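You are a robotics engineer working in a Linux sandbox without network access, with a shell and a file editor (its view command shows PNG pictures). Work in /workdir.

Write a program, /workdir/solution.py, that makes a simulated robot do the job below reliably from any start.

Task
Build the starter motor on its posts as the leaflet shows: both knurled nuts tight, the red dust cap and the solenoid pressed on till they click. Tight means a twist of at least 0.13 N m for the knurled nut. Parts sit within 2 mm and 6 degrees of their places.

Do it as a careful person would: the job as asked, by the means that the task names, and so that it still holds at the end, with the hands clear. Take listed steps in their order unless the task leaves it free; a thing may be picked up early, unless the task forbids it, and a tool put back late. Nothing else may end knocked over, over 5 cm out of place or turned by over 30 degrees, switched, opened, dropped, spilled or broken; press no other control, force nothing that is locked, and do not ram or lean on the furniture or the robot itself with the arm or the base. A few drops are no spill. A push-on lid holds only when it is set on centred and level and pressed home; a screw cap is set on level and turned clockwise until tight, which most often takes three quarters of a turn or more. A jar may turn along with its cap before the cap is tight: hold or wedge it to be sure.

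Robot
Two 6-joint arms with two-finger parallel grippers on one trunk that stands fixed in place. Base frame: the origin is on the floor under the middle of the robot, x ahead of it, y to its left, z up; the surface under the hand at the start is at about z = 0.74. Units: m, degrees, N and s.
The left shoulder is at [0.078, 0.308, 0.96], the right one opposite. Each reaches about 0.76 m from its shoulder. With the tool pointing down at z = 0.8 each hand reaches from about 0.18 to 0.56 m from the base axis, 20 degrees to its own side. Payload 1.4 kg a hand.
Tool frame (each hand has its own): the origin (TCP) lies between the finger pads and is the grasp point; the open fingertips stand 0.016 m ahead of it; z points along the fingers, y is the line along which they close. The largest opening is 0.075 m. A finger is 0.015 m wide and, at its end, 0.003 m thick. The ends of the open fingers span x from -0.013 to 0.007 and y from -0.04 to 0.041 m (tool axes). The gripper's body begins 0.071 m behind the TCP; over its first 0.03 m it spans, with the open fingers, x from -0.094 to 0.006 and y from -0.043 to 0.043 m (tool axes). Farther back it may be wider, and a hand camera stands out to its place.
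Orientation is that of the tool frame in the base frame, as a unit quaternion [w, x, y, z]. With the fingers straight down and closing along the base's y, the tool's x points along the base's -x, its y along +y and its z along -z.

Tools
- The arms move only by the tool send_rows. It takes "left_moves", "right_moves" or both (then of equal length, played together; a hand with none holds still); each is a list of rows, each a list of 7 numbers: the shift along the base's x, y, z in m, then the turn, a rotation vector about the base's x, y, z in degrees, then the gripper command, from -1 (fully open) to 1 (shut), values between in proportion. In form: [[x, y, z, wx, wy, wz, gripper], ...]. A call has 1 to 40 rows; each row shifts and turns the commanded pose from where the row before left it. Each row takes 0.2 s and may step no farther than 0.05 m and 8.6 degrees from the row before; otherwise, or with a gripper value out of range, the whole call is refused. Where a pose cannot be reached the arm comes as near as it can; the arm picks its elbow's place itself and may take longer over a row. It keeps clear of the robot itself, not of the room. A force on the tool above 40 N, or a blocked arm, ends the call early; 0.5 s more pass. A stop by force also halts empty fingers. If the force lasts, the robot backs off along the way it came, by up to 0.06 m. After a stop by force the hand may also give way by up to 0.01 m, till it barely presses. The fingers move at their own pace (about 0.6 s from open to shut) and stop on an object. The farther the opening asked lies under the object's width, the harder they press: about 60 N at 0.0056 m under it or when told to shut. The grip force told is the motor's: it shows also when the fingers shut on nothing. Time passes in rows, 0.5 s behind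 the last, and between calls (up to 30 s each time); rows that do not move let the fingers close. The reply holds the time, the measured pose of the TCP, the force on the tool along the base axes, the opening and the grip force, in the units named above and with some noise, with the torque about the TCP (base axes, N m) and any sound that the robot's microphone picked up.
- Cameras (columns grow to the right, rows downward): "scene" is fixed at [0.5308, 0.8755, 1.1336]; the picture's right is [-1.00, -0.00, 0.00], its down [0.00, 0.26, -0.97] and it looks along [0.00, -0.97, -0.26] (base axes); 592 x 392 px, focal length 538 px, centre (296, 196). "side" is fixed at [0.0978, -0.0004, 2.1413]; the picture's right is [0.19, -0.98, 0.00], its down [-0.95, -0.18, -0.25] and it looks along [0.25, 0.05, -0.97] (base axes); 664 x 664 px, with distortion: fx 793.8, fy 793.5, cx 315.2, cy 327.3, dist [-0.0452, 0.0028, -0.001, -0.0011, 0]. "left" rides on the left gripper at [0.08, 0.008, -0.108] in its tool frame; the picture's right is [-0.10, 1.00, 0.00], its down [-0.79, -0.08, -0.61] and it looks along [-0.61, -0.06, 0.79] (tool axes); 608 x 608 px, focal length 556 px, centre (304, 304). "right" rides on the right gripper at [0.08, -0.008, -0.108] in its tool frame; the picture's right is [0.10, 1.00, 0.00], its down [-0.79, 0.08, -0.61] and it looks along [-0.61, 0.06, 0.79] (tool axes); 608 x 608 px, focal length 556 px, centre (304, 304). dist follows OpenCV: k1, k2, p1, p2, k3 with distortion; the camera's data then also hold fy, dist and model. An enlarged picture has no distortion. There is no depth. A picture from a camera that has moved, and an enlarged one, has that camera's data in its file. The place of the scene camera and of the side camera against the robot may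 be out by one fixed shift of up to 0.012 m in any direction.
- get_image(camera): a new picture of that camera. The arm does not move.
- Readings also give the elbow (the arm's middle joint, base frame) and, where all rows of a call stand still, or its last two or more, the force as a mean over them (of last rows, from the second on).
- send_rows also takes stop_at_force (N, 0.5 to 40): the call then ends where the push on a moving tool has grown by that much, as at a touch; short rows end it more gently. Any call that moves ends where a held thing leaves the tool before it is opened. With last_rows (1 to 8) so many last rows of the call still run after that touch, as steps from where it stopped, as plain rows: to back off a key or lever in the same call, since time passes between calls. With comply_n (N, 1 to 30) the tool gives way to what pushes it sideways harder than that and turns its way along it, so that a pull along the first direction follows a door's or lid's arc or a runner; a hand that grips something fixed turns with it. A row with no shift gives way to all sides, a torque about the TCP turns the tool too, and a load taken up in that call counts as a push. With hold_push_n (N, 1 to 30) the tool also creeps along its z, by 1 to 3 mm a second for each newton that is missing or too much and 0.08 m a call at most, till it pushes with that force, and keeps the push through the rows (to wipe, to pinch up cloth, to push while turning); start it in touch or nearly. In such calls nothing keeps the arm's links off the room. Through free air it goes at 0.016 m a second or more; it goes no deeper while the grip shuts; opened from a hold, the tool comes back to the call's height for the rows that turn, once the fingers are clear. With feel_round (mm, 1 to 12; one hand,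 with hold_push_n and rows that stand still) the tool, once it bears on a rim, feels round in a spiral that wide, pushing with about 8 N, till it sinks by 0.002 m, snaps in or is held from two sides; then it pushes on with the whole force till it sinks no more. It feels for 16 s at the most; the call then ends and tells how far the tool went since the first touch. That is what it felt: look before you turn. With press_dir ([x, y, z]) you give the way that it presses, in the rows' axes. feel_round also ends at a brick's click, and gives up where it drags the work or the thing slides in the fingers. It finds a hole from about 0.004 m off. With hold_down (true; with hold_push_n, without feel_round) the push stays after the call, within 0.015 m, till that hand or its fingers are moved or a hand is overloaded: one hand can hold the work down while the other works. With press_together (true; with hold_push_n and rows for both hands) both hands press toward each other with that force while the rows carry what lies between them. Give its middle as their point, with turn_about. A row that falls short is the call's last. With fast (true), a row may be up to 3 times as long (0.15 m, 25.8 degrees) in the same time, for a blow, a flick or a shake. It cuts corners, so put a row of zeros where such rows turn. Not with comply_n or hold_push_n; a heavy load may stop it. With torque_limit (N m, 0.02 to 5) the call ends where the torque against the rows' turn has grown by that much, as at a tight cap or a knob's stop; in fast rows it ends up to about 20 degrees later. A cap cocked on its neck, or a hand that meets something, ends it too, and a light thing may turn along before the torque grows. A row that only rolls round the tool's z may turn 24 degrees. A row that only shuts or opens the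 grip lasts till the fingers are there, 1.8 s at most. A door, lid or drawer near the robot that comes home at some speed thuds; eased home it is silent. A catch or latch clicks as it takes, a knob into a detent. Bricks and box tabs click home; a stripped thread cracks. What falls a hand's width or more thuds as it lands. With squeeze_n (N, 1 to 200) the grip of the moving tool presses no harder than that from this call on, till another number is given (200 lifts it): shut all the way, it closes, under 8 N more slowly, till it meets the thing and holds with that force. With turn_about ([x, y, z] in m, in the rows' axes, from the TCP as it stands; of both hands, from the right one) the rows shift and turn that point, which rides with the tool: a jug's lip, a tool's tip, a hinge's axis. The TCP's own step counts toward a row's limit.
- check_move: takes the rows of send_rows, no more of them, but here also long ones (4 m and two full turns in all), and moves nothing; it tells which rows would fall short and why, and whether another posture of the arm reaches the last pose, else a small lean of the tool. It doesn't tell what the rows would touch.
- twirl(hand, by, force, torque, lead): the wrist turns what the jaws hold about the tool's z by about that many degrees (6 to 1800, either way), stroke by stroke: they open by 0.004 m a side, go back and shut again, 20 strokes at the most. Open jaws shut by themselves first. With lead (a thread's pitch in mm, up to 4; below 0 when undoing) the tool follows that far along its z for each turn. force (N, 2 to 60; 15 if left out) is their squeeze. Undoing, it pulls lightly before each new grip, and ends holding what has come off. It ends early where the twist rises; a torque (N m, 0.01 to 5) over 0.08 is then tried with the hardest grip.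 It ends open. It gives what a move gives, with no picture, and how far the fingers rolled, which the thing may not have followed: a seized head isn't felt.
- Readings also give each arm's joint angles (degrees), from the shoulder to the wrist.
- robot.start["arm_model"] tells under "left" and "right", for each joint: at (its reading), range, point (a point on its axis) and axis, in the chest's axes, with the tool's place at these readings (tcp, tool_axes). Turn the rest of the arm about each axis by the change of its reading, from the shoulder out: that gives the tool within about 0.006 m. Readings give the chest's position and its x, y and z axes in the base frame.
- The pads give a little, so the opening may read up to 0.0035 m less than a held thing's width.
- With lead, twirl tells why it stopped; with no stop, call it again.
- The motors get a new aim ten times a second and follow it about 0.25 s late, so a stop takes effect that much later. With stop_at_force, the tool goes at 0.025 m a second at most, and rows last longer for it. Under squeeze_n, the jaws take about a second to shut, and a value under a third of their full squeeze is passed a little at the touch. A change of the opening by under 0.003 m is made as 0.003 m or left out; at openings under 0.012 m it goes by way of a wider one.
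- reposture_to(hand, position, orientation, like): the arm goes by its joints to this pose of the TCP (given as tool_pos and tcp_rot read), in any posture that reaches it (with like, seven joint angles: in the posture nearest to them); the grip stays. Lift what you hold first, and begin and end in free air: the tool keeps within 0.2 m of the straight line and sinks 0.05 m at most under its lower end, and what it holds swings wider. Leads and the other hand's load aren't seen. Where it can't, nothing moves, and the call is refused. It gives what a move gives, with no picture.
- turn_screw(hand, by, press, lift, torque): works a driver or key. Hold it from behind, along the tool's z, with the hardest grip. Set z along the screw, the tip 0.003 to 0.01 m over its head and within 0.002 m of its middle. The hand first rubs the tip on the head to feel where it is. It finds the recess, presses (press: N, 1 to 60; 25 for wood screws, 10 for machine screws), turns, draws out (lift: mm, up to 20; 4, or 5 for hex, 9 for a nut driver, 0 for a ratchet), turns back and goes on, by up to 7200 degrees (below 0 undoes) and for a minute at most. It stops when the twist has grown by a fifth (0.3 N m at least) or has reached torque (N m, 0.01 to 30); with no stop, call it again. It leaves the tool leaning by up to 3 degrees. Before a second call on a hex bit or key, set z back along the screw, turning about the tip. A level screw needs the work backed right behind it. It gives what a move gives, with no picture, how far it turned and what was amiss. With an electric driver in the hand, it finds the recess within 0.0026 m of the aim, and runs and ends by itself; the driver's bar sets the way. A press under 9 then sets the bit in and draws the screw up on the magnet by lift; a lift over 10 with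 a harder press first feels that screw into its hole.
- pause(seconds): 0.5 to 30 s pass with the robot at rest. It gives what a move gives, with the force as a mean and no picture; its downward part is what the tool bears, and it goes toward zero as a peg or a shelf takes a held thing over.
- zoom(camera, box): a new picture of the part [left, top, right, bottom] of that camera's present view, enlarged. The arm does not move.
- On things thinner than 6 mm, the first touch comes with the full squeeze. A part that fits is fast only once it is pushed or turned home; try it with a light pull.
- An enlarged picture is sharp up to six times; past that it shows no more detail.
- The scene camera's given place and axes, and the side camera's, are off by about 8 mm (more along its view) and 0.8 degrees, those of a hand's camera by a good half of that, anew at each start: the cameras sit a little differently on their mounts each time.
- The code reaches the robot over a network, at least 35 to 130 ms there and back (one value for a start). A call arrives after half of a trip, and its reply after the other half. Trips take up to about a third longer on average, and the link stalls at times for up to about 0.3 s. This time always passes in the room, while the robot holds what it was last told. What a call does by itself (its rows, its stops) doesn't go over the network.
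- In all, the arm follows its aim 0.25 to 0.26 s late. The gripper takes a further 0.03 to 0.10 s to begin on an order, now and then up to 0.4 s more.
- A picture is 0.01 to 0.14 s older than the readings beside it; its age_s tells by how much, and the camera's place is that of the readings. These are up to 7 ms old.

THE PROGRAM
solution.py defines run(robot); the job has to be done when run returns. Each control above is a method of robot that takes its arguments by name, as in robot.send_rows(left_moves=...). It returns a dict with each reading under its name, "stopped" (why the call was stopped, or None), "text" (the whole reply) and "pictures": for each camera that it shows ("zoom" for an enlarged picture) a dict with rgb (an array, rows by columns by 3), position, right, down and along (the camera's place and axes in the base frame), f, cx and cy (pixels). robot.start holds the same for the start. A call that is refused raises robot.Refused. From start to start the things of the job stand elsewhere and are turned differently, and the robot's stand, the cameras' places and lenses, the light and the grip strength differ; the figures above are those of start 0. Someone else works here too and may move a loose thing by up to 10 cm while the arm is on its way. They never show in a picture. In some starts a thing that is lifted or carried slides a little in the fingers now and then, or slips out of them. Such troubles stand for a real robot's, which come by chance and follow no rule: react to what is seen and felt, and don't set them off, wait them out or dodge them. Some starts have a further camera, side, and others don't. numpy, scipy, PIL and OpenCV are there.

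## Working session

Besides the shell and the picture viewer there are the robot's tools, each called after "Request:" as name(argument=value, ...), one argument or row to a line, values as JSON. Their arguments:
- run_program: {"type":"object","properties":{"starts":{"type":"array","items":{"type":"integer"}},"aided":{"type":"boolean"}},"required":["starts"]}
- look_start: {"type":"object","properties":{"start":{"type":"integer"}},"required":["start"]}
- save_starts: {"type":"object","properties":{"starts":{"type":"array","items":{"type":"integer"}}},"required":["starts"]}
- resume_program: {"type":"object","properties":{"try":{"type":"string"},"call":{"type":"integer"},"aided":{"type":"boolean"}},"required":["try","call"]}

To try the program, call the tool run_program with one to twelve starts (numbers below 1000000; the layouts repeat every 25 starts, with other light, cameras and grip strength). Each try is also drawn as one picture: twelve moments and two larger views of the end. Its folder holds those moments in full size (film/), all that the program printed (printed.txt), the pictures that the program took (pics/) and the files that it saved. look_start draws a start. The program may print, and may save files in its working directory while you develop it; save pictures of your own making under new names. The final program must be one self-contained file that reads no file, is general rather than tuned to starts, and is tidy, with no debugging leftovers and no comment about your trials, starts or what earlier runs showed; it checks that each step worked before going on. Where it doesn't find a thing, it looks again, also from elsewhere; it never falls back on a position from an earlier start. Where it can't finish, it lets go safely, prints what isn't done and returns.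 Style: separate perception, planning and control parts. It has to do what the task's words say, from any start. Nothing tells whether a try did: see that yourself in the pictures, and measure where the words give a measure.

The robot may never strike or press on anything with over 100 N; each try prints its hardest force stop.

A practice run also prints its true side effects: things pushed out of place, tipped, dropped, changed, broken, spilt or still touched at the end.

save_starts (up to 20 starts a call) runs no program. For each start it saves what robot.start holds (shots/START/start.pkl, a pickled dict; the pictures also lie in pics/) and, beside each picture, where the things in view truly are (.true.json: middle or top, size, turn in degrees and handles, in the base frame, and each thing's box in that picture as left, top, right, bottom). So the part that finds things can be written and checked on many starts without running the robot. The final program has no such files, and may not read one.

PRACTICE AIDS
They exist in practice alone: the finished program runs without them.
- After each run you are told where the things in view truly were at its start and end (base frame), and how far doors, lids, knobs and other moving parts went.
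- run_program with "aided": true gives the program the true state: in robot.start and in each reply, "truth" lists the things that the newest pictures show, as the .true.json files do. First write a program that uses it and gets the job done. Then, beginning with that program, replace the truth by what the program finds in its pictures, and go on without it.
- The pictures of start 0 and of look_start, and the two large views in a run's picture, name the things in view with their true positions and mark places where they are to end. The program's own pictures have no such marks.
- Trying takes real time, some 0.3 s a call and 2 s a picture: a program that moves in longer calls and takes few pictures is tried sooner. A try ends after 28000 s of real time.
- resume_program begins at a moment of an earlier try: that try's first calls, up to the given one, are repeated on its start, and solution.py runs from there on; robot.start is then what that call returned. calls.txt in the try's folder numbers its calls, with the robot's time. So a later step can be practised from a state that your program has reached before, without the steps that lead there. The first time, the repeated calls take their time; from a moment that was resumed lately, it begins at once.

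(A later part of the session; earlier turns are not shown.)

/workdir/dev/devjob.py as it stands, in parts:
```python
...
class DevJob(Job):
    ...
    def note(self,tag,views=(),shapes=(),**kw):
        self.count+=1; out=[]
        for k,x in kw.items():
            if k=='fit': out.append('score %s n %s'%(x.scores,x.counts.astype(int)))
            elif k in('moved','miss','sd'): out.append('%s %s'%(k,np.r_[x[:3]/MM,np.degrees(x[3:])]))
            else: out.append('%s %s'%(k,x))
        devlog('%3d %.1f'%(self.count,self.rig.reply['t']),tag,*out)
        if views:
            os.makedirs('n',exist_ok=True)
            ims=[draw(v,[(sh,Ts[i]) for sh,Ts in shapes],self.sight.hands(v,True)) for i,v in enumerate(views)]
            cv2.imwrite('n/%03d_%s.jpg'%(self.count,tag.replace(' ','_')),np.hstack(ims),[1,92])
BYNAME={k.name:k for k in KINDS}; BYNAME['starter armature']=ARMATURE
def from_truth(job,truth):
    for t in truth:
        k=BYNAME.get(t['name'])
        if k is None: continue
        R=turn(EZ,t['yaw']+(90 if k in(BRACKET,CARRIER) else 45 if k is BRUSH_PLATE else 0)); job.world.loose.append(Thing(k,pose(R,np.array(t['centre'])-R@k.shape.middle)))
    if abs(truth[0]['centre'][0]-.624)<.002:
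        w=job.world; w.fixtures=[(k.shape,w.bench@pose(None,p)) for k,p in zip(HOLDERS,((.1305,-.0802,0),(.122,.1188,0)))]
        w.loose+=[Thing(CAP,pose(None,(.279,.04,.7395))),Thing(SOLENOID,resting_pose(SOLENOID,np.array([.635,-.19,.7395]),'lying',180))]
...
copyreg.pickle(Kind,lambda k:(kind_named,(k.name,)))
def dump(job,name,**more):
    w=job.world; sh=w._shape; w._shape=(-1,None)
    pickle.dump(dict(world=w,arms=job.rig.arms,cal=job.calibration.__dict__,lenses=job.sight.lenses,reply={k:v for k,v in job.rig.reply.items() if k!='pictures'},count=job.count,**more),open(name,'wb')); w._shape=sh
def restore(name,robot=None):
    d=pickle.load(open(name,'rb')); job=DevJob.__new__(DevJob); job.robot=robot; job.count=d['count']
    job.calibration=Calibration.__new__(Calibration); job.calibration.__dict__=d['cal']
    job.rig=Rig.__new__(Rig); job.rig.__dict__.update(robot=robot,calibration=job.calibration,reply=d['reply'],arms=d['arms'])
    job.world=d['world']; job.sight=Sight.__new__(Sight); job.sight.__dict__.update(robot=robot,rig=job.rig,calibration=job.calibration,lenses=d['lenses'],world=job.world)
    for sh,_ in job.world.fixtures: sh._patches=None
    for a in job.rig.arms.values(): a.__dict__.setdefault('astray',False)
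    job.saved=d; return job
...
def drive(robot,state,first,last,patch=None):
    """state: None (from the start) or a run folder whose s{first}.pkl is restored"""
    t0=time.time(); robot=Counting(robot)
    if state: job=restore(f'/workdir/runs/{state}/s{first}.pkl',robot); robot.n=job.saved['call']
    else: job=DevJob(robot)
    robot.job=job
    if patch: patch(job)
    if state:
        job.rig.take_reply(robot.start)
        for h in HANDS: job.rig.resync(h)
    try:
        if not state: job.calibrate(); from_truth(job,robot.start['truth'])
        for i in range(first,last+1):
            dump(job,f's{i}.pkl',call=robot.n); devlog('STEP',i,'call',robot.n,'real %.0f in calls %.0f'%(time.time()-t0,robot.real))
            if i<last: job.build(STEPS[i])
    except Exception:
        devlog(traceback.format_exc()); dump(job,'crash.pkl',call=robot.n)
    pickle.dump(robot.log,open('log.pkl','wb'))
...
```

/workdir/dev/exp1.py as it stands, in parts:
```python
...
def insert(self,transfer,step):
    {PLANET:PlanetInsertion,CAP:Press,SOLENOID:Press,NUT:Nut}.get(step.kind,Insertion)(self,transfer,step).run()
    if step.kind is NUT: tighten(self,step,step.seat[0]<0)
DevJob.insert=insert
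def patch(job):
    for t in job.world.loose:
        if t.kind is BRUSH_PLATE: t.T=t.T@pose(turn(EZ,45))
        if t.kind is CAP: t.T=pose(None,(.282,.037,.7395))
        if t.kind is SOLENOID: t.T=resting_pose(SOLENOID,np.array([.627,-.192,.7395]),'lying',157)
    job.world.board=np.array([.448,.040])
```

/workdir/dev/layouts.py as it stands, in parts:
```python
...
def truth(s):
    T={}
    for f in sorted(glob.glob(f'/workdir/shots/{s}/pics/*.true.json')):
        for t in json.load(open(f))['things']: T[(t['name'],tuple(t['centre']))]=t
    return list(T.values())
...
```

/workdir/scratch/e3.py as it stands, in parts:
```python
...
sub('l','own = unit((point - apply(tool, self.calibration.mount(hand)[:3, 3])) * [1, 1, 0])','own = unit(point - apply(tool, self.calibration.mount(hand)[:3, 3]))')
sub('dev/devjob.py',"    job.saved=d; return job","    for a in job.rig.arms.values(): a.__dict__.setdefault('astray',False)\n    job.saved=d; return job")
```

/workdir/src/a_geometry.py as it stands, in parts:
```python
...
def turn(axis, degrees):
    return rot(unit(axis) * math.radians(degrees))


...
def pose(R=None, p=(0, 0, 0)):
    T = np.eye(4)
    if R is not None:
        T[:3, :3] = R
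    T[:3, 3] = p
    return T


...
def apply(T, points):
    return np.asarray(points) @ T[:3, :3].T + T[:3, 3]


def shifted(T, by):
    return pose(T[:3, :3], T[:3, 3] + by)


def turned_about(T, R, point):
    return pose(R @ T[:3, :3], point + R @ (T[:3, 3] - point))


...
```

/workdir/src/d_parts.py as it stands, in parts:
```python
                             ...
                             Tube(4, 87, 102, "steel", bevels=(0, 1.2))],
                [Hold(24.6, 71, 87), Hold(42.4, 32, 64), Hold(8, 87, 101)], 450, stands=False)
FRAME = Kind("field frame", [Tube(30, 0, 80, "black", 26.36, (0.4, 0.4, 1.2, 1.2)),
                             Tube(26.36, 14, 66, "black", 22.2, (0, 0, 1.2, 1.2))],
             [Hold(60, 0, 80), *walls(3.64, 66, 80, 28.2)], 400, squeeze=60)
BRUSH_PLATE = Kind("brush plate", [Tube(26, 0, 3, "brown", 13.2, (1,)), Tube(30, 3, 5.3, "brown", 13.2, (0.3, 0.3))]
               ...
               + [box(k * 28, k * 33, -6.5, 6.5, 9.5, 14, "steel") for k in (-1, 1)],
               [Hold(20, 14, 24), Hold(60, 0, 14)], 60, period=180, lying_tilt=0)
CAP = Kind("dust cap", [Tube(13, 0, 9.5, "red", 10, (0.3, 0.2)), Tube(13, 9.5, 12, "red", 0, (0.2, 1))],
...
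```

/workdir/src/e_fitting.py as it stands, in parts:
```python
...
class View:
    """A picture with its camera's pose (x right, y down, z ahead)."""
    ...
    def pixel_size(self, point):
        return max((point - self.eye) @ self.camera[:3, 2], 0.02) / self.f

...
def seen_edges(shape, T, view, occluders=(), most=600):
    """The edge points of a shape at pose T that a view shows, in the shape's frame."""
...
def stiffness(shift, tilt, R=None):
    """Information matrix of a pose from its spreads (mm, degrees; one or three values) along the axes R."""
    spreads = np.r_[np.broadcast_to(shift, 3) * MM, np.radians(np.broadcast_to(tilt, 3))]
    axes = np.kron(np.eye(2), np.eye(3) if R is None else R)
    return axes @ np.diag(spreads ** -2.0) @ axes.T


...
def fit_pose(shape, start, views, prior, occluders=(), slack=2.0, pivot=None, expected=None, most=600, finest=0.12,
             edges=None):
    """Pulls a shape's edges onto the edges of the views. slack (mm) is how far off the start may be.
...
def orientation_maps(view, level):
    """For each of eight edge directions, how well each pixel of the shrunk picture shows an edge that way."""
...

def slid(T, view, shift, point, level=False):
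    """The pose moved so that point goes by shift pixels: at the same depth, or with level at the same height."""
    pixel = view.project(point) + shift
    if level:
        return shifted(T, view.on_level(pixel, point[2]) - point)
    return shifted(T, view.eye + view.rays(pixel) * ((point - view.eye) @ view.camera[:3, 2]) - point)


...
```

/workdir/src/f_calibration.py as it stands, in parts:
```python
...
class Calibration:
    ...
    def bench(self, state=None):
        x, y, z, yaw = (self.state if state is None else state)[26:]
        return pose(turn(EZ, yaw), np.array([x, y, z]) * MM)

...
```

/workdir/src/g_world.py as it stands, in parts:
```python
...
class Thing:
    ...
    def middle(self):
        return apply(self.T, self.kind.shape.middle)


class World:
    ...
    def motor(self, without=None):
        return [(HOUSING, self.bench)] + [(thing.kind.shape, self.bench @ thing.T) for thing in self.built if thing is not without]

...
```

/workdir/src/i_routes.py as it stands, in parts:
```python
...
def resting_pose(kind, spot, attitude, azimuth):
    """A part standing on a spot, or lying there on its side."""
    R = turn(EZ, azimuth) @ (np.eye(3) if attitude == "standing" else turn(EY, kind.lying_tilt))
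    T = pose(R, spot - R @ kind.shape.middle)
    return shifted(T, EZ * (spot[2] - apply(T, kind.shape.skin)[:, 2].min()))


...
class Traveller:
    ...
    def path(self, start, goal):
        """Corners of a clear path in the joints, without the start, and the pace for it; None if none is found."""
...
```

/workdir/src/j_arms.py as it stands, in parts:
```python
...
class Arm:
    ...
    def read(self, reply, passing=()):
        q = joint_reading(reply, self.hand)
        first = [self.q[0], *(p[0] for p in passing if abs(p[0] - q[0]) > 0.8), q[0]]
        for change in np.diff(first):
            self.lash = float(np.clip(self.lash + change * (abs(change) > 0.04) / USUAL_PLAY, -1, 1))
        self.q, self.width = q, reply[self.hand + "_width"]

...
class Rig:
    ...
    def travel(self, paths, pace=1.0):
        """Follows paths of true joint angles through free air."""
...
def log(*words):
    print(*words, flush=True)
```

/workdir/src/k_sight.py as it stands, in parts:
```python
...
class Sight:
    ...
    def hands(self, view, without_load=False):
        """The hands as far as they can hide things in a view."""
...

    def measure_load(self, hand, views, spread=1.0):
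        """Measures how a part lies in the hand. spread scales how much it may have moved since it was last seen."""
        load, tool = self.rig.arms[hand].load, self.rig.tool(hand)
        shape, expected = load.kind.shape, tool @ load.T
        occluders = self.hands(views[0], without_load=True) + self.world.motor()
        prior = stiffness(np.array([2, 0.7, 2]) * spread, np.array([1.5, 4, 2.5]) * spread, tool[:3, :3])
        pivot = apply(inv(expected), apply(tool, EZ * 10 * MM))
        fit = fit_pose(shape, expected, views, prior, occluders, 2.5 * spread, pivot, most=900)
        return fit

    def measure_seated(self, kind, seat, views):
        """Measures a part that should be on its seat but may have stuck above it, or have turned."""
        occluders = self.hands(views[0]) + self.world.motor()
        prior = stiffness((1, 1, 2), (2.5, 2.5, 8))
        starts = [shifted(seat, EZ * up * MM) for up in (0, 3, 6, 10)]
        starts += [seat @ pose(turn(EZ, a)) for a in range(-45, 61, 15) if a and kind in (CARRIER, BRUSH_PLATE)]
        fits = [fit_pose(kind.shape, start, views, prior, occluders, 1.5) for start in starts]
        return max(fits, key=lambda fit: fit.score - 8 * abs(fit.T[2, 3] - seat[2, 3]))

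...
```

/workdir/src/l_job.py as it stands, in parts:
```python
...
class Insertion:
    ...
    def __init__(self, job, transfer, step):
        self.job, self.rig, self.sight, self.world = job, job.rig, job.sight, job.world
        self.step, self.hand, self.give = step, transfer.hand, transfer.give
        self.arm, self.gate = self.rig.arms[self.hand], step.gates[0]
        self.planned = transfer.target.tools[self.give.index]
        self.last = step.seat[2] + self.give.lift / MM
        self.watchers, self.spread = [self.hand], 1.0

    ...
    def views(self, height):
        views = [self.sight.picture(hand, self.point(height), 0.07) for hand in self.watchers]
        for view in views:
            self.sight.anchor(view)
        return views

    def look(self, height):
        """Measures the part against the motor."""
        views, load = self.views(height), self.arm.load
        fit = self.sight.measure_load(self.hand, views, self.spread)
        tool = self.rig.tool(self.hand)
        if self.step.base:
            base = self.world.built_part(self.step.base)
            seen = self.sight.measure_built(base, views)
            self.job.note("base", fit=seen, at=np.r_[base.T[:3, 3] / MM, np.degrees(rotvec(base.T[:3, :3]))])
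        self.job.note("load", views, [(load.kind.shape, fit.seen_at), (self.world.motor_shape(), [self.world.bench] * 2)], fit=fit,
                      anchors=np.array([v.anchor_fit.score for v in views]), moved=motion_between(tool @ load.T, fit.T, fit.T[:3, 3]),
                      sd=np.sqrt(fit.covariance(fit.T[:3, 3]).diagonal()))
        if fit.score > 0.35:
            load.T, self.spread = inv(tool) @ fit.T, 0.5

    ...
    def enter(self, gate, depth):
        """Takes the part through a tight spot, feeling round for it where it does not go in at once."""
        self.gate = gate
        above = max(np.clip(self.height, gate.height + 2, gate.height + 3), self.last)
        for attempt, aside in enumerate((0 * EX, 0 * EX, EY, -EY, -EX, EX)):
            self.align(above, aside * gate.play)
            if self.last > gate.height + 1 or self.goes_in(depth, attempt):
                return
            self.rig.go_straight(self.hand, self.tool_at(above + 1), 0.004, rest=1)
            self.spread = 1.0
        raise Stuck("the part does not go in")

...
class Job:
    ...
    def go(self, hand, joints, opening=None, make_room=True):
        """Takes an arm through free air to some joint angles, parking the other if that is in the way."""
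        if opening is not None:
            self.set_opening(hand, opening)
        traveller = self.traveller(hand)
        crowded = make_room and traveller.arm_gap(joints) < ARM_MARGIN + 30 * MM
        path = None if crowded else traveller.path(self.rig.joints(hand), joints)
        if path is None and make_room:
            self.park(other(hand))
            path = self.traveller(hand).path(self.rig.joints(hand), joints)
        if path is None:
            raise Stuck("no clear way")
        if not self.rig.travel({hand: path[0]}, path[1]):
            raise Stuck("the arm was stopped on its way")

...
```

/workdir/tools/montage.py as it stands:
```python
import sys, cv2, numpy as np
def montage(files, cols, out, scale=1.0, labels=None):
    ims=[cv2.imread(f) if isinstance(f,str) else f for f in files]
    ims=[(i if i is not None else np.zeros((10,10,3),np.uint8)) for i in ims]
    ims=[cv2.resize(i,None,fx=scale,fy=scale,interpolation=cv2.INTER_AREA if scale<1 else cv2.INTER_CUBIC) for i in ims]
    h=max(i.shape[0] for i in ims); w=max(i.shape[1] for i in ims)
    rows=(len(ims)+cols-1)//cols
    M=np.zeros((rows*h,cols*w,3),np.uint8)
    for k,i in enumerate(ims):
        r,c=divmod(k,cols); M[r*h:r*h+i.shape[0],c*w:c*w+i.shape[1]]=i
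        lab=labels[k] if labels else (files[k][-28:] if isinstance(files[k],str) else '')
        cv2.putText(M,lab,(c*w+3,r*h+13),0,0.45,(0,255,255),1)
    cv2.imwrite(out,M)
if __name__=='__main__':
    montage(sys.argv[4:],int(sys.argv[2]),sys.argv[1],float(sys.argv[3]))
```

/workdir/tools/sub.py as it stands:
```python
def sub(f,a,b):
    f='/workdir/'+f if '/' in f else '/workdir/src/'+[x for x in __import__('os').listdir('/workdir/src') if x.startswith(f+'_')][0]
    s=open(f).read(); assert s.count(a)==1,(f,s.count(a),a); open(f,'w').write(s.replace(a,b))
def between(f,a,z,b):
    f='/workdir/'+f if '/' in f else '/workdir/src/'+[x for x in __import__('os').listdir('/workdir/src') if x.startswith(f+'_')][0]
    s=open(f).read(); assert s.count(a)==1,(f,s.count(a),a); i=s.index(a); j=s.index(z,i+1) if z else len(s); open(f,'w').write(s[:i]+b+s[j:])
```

```bash
cd /workdir
python - <<'E'
import sys; sys.path.insert(0,'tools')
from sub import *
sub('e','def slid(T, view, shift, point, level=False):','''def pose_merits(shape, poses, view, edges, grain):
    """How well a view's edges bear out each of many poses near the one that the edge points were taken for."""
    points, tangents, _, contour = edges
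    level = int(np.clip(round(math.log2(grain * MM / view.pixel_size(apply(poses[0], shape.middle)))), 0, 3))
    local = inv(view.camera) @ poses
    turned = local[:, :3, :3].transpose(0, 2, 1)
    points, tangents = points @ turned + local[:, None, :3, 3], tangents @ turned
    flat = points[..., :2] / np.maximum(points[..., 2:], 0.01)
    along = tangents[..., :2] - flat * tangents[..., 2:]
    bins = np.round(np.arctan2(-along[..., 0], along[..., 1]) * 8 / np.pi).astype(int) % 8
    spots = np.clip((flat * view.f + view.centre) / 2 ** level, -9, view.size / 2 ** level + 9).astype(int) + 128
    return orientation_maps(view, level)[bins, spots[..., 1], spots[..., 0]] @ np.where(contour, 1.0, 0.6)


def likeliest_poses(shape, poses, views, occluders, grain, count=3):
    """Those of many poses that some views bear out best, no two of them alike. The first pose is the expected one."""
    merits = np.zeros(len(poses))
    for view in views:
        edges = seen_edges(shape, poses[0], view, occluders, 120)
        if len(edges[0]):
            merits += pose_merits(shape, poses, view, edges, grain)
    marks = poses[:, :3, :3] @ (shape.middle[:, None] + np.eye(3) * shape.radius / 2) + poses[:, :3, 3:]
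    chosen = []
    for _ in range(count):
        chosen.append(merits.argmax())
        merits[np.linalg.norm(marks - marks[chosen[-1]], axis=1).max(1) < 3 * grain * MM] = -np.inf
    return poses[chosen]


def poses_near(T, point, shifts, turns):
    """A pose itself, and then that pose turned about a point and shifted in all the ways given."""
    turned = np.array([turned_about(T, R, point) for R in turns])
    poses = np.tile(turned, (len(shifts), 1, 1))
    poses[:, :3, 3] += np.repeat(shifts, len(turned), 0)
    return np.concatenate([T[None], poses])


def slid(T, view, shift, point, level=False):''')
between('k','    def measure_load(self, hand, views, spread=1.0):','    def measure_seated','''    def measure_load(self, hand, views, steady):
        """Measures how a part lies in the hand. Unless it has been steady since the last look, it may have slid far."""
        load, tool = self.rig.arms[hand].load, self.rig.tool(hand)
        shape, expected, pads = load.kind.shape, tool @ load.T, apply(tool, EZ * 10 * MM)
        occluders = self.hands(views[0], without_load=True) + self.world.motor()
        prior = stiffness((2, 0.7, 2), (1.5, 4, 2.5), tool[:3, :3])

        def fit(start):
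            return fit_pose(shape, start, views, prior, occluders, 2.0, apply(inv(start), pads), most=900)

        best = fit(expected)
        if not steady or best.score < load.score - 0.1:
            shifts = np.array([(x, 0, z) for x in range(-12, 13, 2) for z in range(-10, 19, 2)]) @ tool[:3, :3].T * MM
            poses = poses_near(expected, pads, shifts, [turn(tool[:3, 1], a) for a in range(-24, 25, 4)])
            for start in likeliest_poses(shape, poses, views, occluders, 1.2):
                if gap(start, best.T)[0] > 2 * MM or gap(start, best.T)[1] > 3:
                    best = max(best, fit(start), key=lambda found: found.score + 0.03 * (found is best))
        return best

''')
sub('l','self.watchers, self.spread = [self.hand], 1.0','self.watchers, self.steady = [self.hand], False')
sub('l','self.sight.measure_load(self.hand, views, self.spread)','self.sight.measure_load(self.hand, views, self.steady)')
sub('l','load.T, self.spread = inv(tool) @ fit.T, 0.5','load.T, load.score, self.steady = inv(tool) @ fit.T, fit.score, True')
sub('l','            self.spread = 1.0\n','            self.steady = False\n')
E
cat > scratch/d10.py <<'E'
import sys,os; sys.path.insert(0,'/workdir/dev'); os.chdir('/workdir/scratch')
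from devjob import *
run='032_start12'; job=restore('/workdir/runs/%s/s8.pkl'%run); L=pickle.load(open('/workdir/runs/%s/log.pkl'%run,'rb')); d='/workdir/runs/%s/'%run
print(sorted(os.listdir(d+'pics'))[:8], [(e['n'],e['call']) for e in L if e['call']!='send_rows'][:8])
E
python scratch/d10.py
```

```text
['399_zoom.json', '399_zoom.png', '406_left.json', '406_left.png', '418_left.json', '418_left.png', '419_zoom.json', '419_zoom.png'] [(357, 'reposture_to'), (358, 'reposture_to'), (363, 'get_image'), (374, 'get_image'), (375, 'zoom'), (381, 'get_image'), (382, 'zoom'), (388, 'get_image')]
```

```bash
cd /workdir; df -h /workdir | tail -1; du -sh runs; ls -la runs/032_start12/s9.pkl; python - <<'E'
import sys; sys.path.insert(0,'tools')
from sub import *
sub('dev/devjob.py',"""np.hstack(ims),[1,92])
""","""np.hstack(ims),[1,88])
            dump(self,'n/%03d.pkl'%self.count,views=list(views),shapes=[Ts for _,Ts in shapes])
""")
sub('dev/devjob.py',"def dump(job,name,**more):","""def unpack_view(d,jpg):
    v=View.__new__(View); v.__dict__=d; v.rgb=cv2.imdecode(jpg,1); v._levels={}; return v
copyreg.pickle(View,lambda v:(unpack_view,({k:x for k,x in v.__dict__.items() if k not in('rgb','_levels')},cv2.imencode('.jpg',np.ascontiguousarray(v.rgb),[1,96,cv2.IMWRITE_JPEG_SAMPLING_FACTOR,cv2.IMWRITE_JPEG_SAMPLING_FACTOR_444])[1])))
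def dump(job,name,**more):""")
sub('dev/devjob.py',"lenses=job.sight.lenses,","lenses={h:View(np.zeros((608,608,3),np.uint8),v.f,v.centre,v.camera) for h,v in job.sight.lenses.items()},")
s=open('dev/exp1.py').read()
s=s[:s.index('def patch(job):')]+'''def patch(job):
    d=job.world.bench[:3,3]*[1,1,0]-[.4265,.055,0]
    for t in job.world.loose:
        if t.kind is CAP: t.T=pose(None,d+(.286,.037,.7395))
        elif t.kind is SOLENOID: t.T=resting_pose(SOLENOID,d+[.631,-.192,.7395],'lying',157)
        else: t.T=shifted(t.T,d)
    job.world.board=d[:2]+[.452,.040]
'''
open('dev/exp1.py','w').write(s)
sub('dev/devjob.py',"""    if patch: patch(job)
    if state:""","""    if patch and state: patch(job)
    if state:""")
sub('dev/devjob.py',"from_truth(job,robot.start['truth'])\n","from_truth(job,robot.start['truth']); patch and patch(job)\n")
sub('dev/devjob.py',"if abs(truth[0]['centre'][0]-.624)<.002:","if True:")
sub('l','''        if not self.rig.travel({hand: path[0]}, path[1]):''','''        if not self.rig.travel({hand: path[0]}, path[1] * (0.6 if self.rig.arms[hand].load else 1)):''')
sub('d',"[Hold(24.6, 71, 87), Hold(42.4, 32, 64), Hold(8, 87, 101)], 450,","[Hold(24.6, 71, 87), Hold(42.4, 32, 64), Hold(8, 87, 101)], 480, squeeze=60,")
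sub('d',"28.2)], 400, squeeze=60)","28.2)], 460, squeeze=60)")
sub('d',"[Hold(20, 14, 24), Hold(60, 0, 14)], 60,","[Hold(20, 14, 24), Hold(60, 0, 14)], 90,")
E
cat > solution.py <<'E'
import sys
sys.path.insert(0,'/workdir/dev')
from exp1 import *
def run(robot):
    drive(robot,None,0,18,patch)
E
```

```text
/dev/vda        252G  2.7G   79G   4% /
1.1G	runs
-rw-r--r-- 1 agent agent 2286757 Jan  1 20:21 runs/032_start12/s9.pkl
```

Request:
run_program(
  starts=[37,62,87],
  aided=true,
)

```text
start 37: the program ran to its end; ended at 276 s after 165 calls; force stops 0; side effects: none; picture: runs/034_start37/film.png
truly, at the start (base frame, m): pinion drive middle [0.624, 0.023, 0.761], turned -26.0 degrees; shift fork middle [0.6, 0.102, 0.76], turned 170.0 degrees; ring gear middle [0.332, 0.312, 0.762], turned 48.0 degrees; planet carrier middle [0.458, -0.085, 0.785], turned -14.0 degrees; planet gear middle [0.65, -0.07, 0.744], turned -172.0 degrees; planet gear middle [0.577, 0.041, 0.756], turned 63.0 degrees; planet gear middle [0.276, -0.086, 0.744], turned 23.0 degrees; gear cover plate middle [0.637, 0.171, 0.746], turned -16.0 degrees; starter armature middle [0.29, 0.138, 0.791], turned 11.0 degrees; field frame middle [0.552, 0.268, 0.792], turned -90.0 degrees; brush plate middle [0.395, 0.151, 0.759], turned -155.0 degrees; end bracket middle [0.438, 0.314, 0.764], turned -174.0 degrees; solenoid plunger middle [0.304, -0.274, 0.762], turned -178.0 degrees; return spring middle [0.563, -0.14, 0.763], turned -96.0 degrees; knurled nut middle [0.508, -0.102, 0.758], turned -40.0 degrees; knurled nut middle [0.276, -0.179, 0.746], turned 28.0 degrees
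truly, at the end (base frame, m): pinion drive middle [0.427, 0.055, 0.785], turned -60.0 degrees; shift fork middle [0.427, 0.028, 0.807], turned -90.0 degrees; ring gear middle [0.427, 0.055, 0.817], turned -164.0 degrees; planet carrier middle [0.427, 0.055, 0.79], turned 30.0 degrees; planet gear middle [0.65, -0.07, 0.744], turned -172.0 degrees; planet gear middle [0.577, 0.041, 0.756], turned 63.0 degrees; planet gear middle [0.276, -0.086, 0.744], turned 23.0 degrees; gear cover plate middle [0.637, 0.171, 0.746], turned -16.0 degrees; starter armature middle [0.29, 0.138, 0.791], turned 11.0 degrees; field frame middle [0.552, 0.268, 0.792], turned -90.0 degrees; brush plate middle [0.395, 0.151, 0.759], turned -155.0 degrees; end bracket middle [0.447, 0.241, 0.764], turned 179.0 degrees; solenoid plunger middle [0.304, -0.274, 0.762], turned -178.0 degrees; return spring middle [0.563, -0.14, 0.763], turned -96.0 degrees; knurled nut middle [0.508, -0.102, 0.758], turned -40.0 degrees; knurled nut middle [0.276, -0.179, 0.746], turned 28.0 degrees

start 62: the program ran to its end; ended at 278 s after 165 calls; force stops 0; side effects: none; picture: runs/034_start62/film.png
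truly, at the start (base frame, m): pinion drive middle [0.624, 0.023, 0.761], turned -26.0 degrees; shift fork middle [0.6, 0.102, 0.76], turned 170.0 degrees; ring gear middle [0.332, 0.312, 0.762], turned 48.0 degrees; planet carrier middle [0.458, -0.085, 0.785], turned -14.0 degrees; planet gear middle [0.65, -0.07, 0.744], turned -172.0 degrees; planet gear middle [0.577, 0.041, 0.756], turned 63.0 degrees; planet gear middle [0.276, -0.086, 0.744], turned 23.0 degrees; gear cover plate middle [0.637, 0.171, 0.746], turned -16.0 degrees; starter armature middle [0.29, 0.138, 0.791], turned 11.0 degrees; field frame middle [0.552, 0.268, 0.792], turned -90.0 degrees; brush plate middle [0.395, 0.151, 0.759], turned -155.0 degrees; end bracket middle [0.438, 0.314, 0.764], turned -174.0 degrees; solenoid plunger middle [0.304, -0.274, 0.762], turned -178.0 degrees; return spring middle [0.563, -0.14, 0.763], turned -96.0 degrees; knurled nut middle [0.508, -0.102, 0.758], turned -40.0 degrees; knurled nut middle [0.276, -0.179, 0.746], turned 28.0 degrees
truly, at the end (base frame, m): pinion drive middle [0.427, 0.055, 0.785], turned -60.0 degrees; shift fork middle [0.427, 0.027, 0.807], turned -90.0 degrees; ring gear middle [0.426, 0.055, 0.817], turned -163.0 degrees; planet carrier middle [0.427, 0.055, 0.79], turned 25.0 degrees; planet gear middle [0.65, -0.07, 0.744], turned -172.0 degrees; planet gear middle [0.577, 0.041, 0.756], turned 63.0 degrees; planet gear middle [0.273, -0.086, 0.744], turned 24.0 degrees; gear cover plate middle [0.637, 0.171, 0.746], turned -16.0 degrees; starter armature middle [0.29, 0.138, 0.791], turned 11.0 degrees; field frame middle [0.552, 0.268, 0.792], turned -90.0 degrees; brush plate middle [0.395, 0.151, 0.759],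 turned -155.0 degrees; end bracket middle [0.438, 0.314, 0.764], turned -174.0 degrees; solenoid plunger middle [0.304, -0.274, 0.762], turned -178.0 degrees; return spring middle [0.563, -0.14, 0.763], turned -96.0 degrees; knurled nut middle [0.508, -0.102, 0.758], turned -40.0 degrees; knurled nut middle [0.276, -0.179, 0.746], turned 28.0 degrees

start 87: the program ran to its end; ended at 831 s after 569 calls; force stops 0; side effects: none; picture: runs/034_start87/film.png
truly, at the start (base frame, m): pinion drive middle [0.624, 0.023, 0.761], turned -26.0 degrees; shift fork middle [0.6, 0.102, 0.76], turned 170.0 degrees; ring gear middle [0.332, 0.312, 0.762], turned 48.0 degrees; planet carrier middle [0.458, -0.085, 0.785], turned -14.0 degrees; planet gear middle [0.65, -0.07, 0.744], turned -172.0 degrees; planet gear middle [0.577, 0.041, 0.756], turned 63.0 degrees; planet gear middle [0.276, -0.086, 0.744], turned 23.0 degrees; gear cover plate middle [0.637, 0.171, 0.746], turned -16.0 degrees; starter armature middle [0.29, 0.138, 0.791], turned 11.0 degrees; field frame middle [0.552, 0.268, 0.792], turned -90.0 degrees; brush plate middle [0.395, 0.151, 0.759], turned -155.0 degrees; end bracket middle [0.438, 0.314, 0.764], turned -174.0 degrees; solenoid plunger middle [0.304, -0.274, 0.762], turned -178.0 degrees; return spring middle [0.563, -0.14, 0.763], turned -96.0 degrees; knurled nut middle [0.508, -0.102, 0.758], turned -40.0 degrees; knurled nut middle [0.276, -0.179, 0.746], turned 28.0 degrees
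truly, at the end (base frame, m): pinion drive middle [0.427, 0.055, 0.785], turned -60.0 degrees; shift fork middle [0.426, 0.027, 0.807], turned -90.0 degrees; ring gear middle [0.426, 0.055, 0.817], turned -52.0 degrees; planet carrier middle [0.426, 0.055, 0.79], turned 26.0 degrees; planet gear middle [0.419, 0.044, 0.819], turned 93.0 degrees; planet gear middle [0.421, 0.067, 0.819], turned 31.0 degrees; planet gear middle [0.44, 0.054, 0.819], turned 106.0 degrees; gear cover plate middle [0.427, 0.055, 0.83], turned -107.0 degrees; starter armature middle [0.427, 0.055, 0.866], turned 31.0 degrees; field frame middle [0.426, 0.056, 0.856], turned -120.0 degrees; brush plate middle [0.427, 0.055, 0.899], turned 90.0 degrees; end bracket middle [0.427, 0.055, 0.91], turned 90.0 degrees; solenoid plunger middle [0.304, -0.274, 0.762], turned -178.0 degrees; return spring middle [0.563, -0.14, 0.763], turned -96.0 degrees; knurled nut middle [0.508, -0.102, 0.758], turned -40.0 degrees; knurled nut middle [0.465, 0.055, 0.924], turned 61.0 degrees
```

```bash
cd /workdir; for d in $(ls -d runs/* | tail -3); do echo $d; grep "STEP\|^==\| after \|stopped\|Stuck\|Error" $d/notes.txt | sed 's/  */ /g; s/\[ /[/g' | grep -v "^STEP" | cut -c1-120 | tail -30; grep STEP $d/notes.txt | tail -1; done
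```

```text
runs/034_start37
== pinion drive left cost 3.1 tilt 60 lift 0.009000000000000001 direct t 26.3
 19 82.5 after score [0. 0.88] n [0 162] moved [-0. 0.28 0.2 0.46 0.13 0.01]
== shift fork left cost 2.2 tilt 30 lift 0.0 stage t 82.5
== shift fork left cost 2.6 tilt -0 lift 0.008 direct t 115.7
 39 158.5 after score [0.82 0.77] n [185 30] moved [-0.03 -0.37 -0.03 0.34 0.03 -0.01]
== ring gear left cost 2.4 tilt -40 lift 0.003 direct t 158.5
 54 205.4 after score [0.73 0.77] n [600 339] moved [0.08 0.32 -0.17 -0.04 0.02 1.71]
== planet carrier right cost 2.9 tilt 60 lift 0.021 direct t 205.4
 68 247.8 after score [0. 0.] n [0 0] moved [0. 0. 0. 0. 0. 0.]
== planet gear left cost 4.7 tilt -25 lift 0.01 direct t 247.8
 if i<last: job.build(STEPS[i])
 raise Stuck("the grip missed")
l_job.Stuck: the grip missed
    if i<last: job.build(STEPS[i])
runs/034_start62
== pinion drive left cost 3.1 tilt 60 lift 0.009000000000000001 direct t 25.1
 20 79.6 after score [0. 0.88] n [0 165] moved [0.06 0.17 0.28 0.16 0.03 0. ]
== shift fork left cost 2.1 tilt 30 lift 0.0 stage t 79.6
== shift fork left cost 2.6 tilt -0 lift 0.008 direct t 108.1
 42 151.6 after score [0.79 0.91] n [178 42] moved [-0.15 -0.87 -0.02 0.71 -0.1 -0.04]
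== ring gear left cost 2.3 tilt -40 lift 0.003 direct t 151.6
 56 203.1 after score [0.72 0.75] n [600 337] moved [-0.02 0.27 -0.14 -0.01 -0.06 3.05]
== planet carrier right cost 2.9 tilt 60 lift 0.021 direct t 203.1
 73 252.4 after score [0. 0.] n [0 0] moved [0. 0. 0. 0. 0. 0.]
== planet gear left cost 4.3 tilt -25 lift 0.01 direct t 252.4
 if i<last: job.build(STEPS[i])
 raise Stuck("the grip missed")
l_job.Stuck: the grip missed
    if i<last: job.build(STEPS[i])
runs/034_start87
== ring gear left cost 2.4 tilt -40 lift 0.003 direct t 150.1
 54 206.2 after score [0.73 0.79] n [600 336] moved [-0.32 0.2 -0.15 -0. 0. 1.53]
== planet carrier right cost 2.9 tilt 60 lift 0.021 direct t 206.2
 68 249.8 after score [0. 0.64] n [0 210] moved [-0.65 0.33 0.16 0.6 0.93 1.41]
== planet gear left cost 4.7 tilt -25 lift 0.01 direct t 249.8
101 314.7 after score [0.52 0.72] n [102 75] moved [-0.06 -0.45 0.12 -0.49 -0.27 -0.27]
== planet gear left cost 5.6 tilt -25 lift 0.01 direct t 314.7
138 379.5 after score [0.45 0.73] n [74 65] moved [-0.24 0.12 -0.02 -0.77 -0.04 0.12]
== planet gear right cost 2.2 tilt 50 lift -0.005 stage t 379.5
== planet gear left cost 3.3 tilt -15 lift 0.01 direct t 412.1
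167 456.6 after score [0.66 0.73] n [78 25] moved [-1.22 0.38 0.08 -0.1 -0.17 0.03]
== gear cover plate left cost 2.2 tilt 50 lift 0.0 direct t 456.6
181 507.5 after score [0.83 0.86] n [300 318] moved [-0.74 0.23 -0.28 0.04 0.16 -0.29]
== armature left cost 0.7 tilt 10 lift 0.0 direct t 507.5
200 563.8 after score [0.68 0.68] n [350 280] moved [0.14 -0.35 0.67 -0.23 -0.01 -5.79]
== field frame left cost 0.7 tilt 20 lift 0.0 direct t 563.8
238 625.0 after score [0.81 0.85] n [360 320] moved [-0.27 0.24 -0.18 -0.16 0. -2.81]
== brush plate left cost 2.1 tilt 20 lift 0.0 direct t 625.0
262 663.5 after score [0.78 0.71] n [422 347] moved [-0.02 0.37 -0.65 0.13 0.37 -0.07]
== end bracket left cost 1.4 tilt 20 lift 0.0 direct t 663.5
278 699.2 after score [0.75 0.76] n [567 608] moved [0.53 -0.09 -0.3 0.01 0.05 -0.01]
== dust cap left cost 3.2 tilt -10 lift 0.0 direct t 699.2
310 768.9 after press foot [0.3 0.05 160.08]
311 772.1 after score [0.85 0.86] n [194 247] moved [0.19 -0.07 1. 0.06 -0.49 -0.95]
== knurled nut left cost 1.5 tilt 50 lift 0.0 direct t 772.1
332 822.5 after score [0.76 0.75] n [115 116] moved [-0.29 0.26 5.37 -0.53 0.41 -0.18]
stopped: a pose was out of reach
 if i<last: job.build(STEPS[i])
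 raise Stuck("the arm was stopped on its way")
l_job.Stuck: the arm was stopped on its way
    if i<last: job.build(STEPS[i])
```

```bash
cd /workdir && wc -l src/*.py dev/*.py
```

```text
   102 src/a_geometry.py
    78 src/b_kinematics.py
   244 src/c_solids.py
   156 src/d_parts.py
   277 src/e_fitting.py
   113 src/f_calibration.py
   176 src/g_world.py
   216 src/h_grasps.py
   183 src/i_routes.py
   249 src/j_arms.py
   143 src/k_sight.py
   400 src/l_job.py
    97 dev/devjob.py
    86 dev/exp1.py
    29 dev/exp2.py
    24 dev/layouts.py
    51 dev/measure.py
    59 dev/simple.py
  2683 total
```

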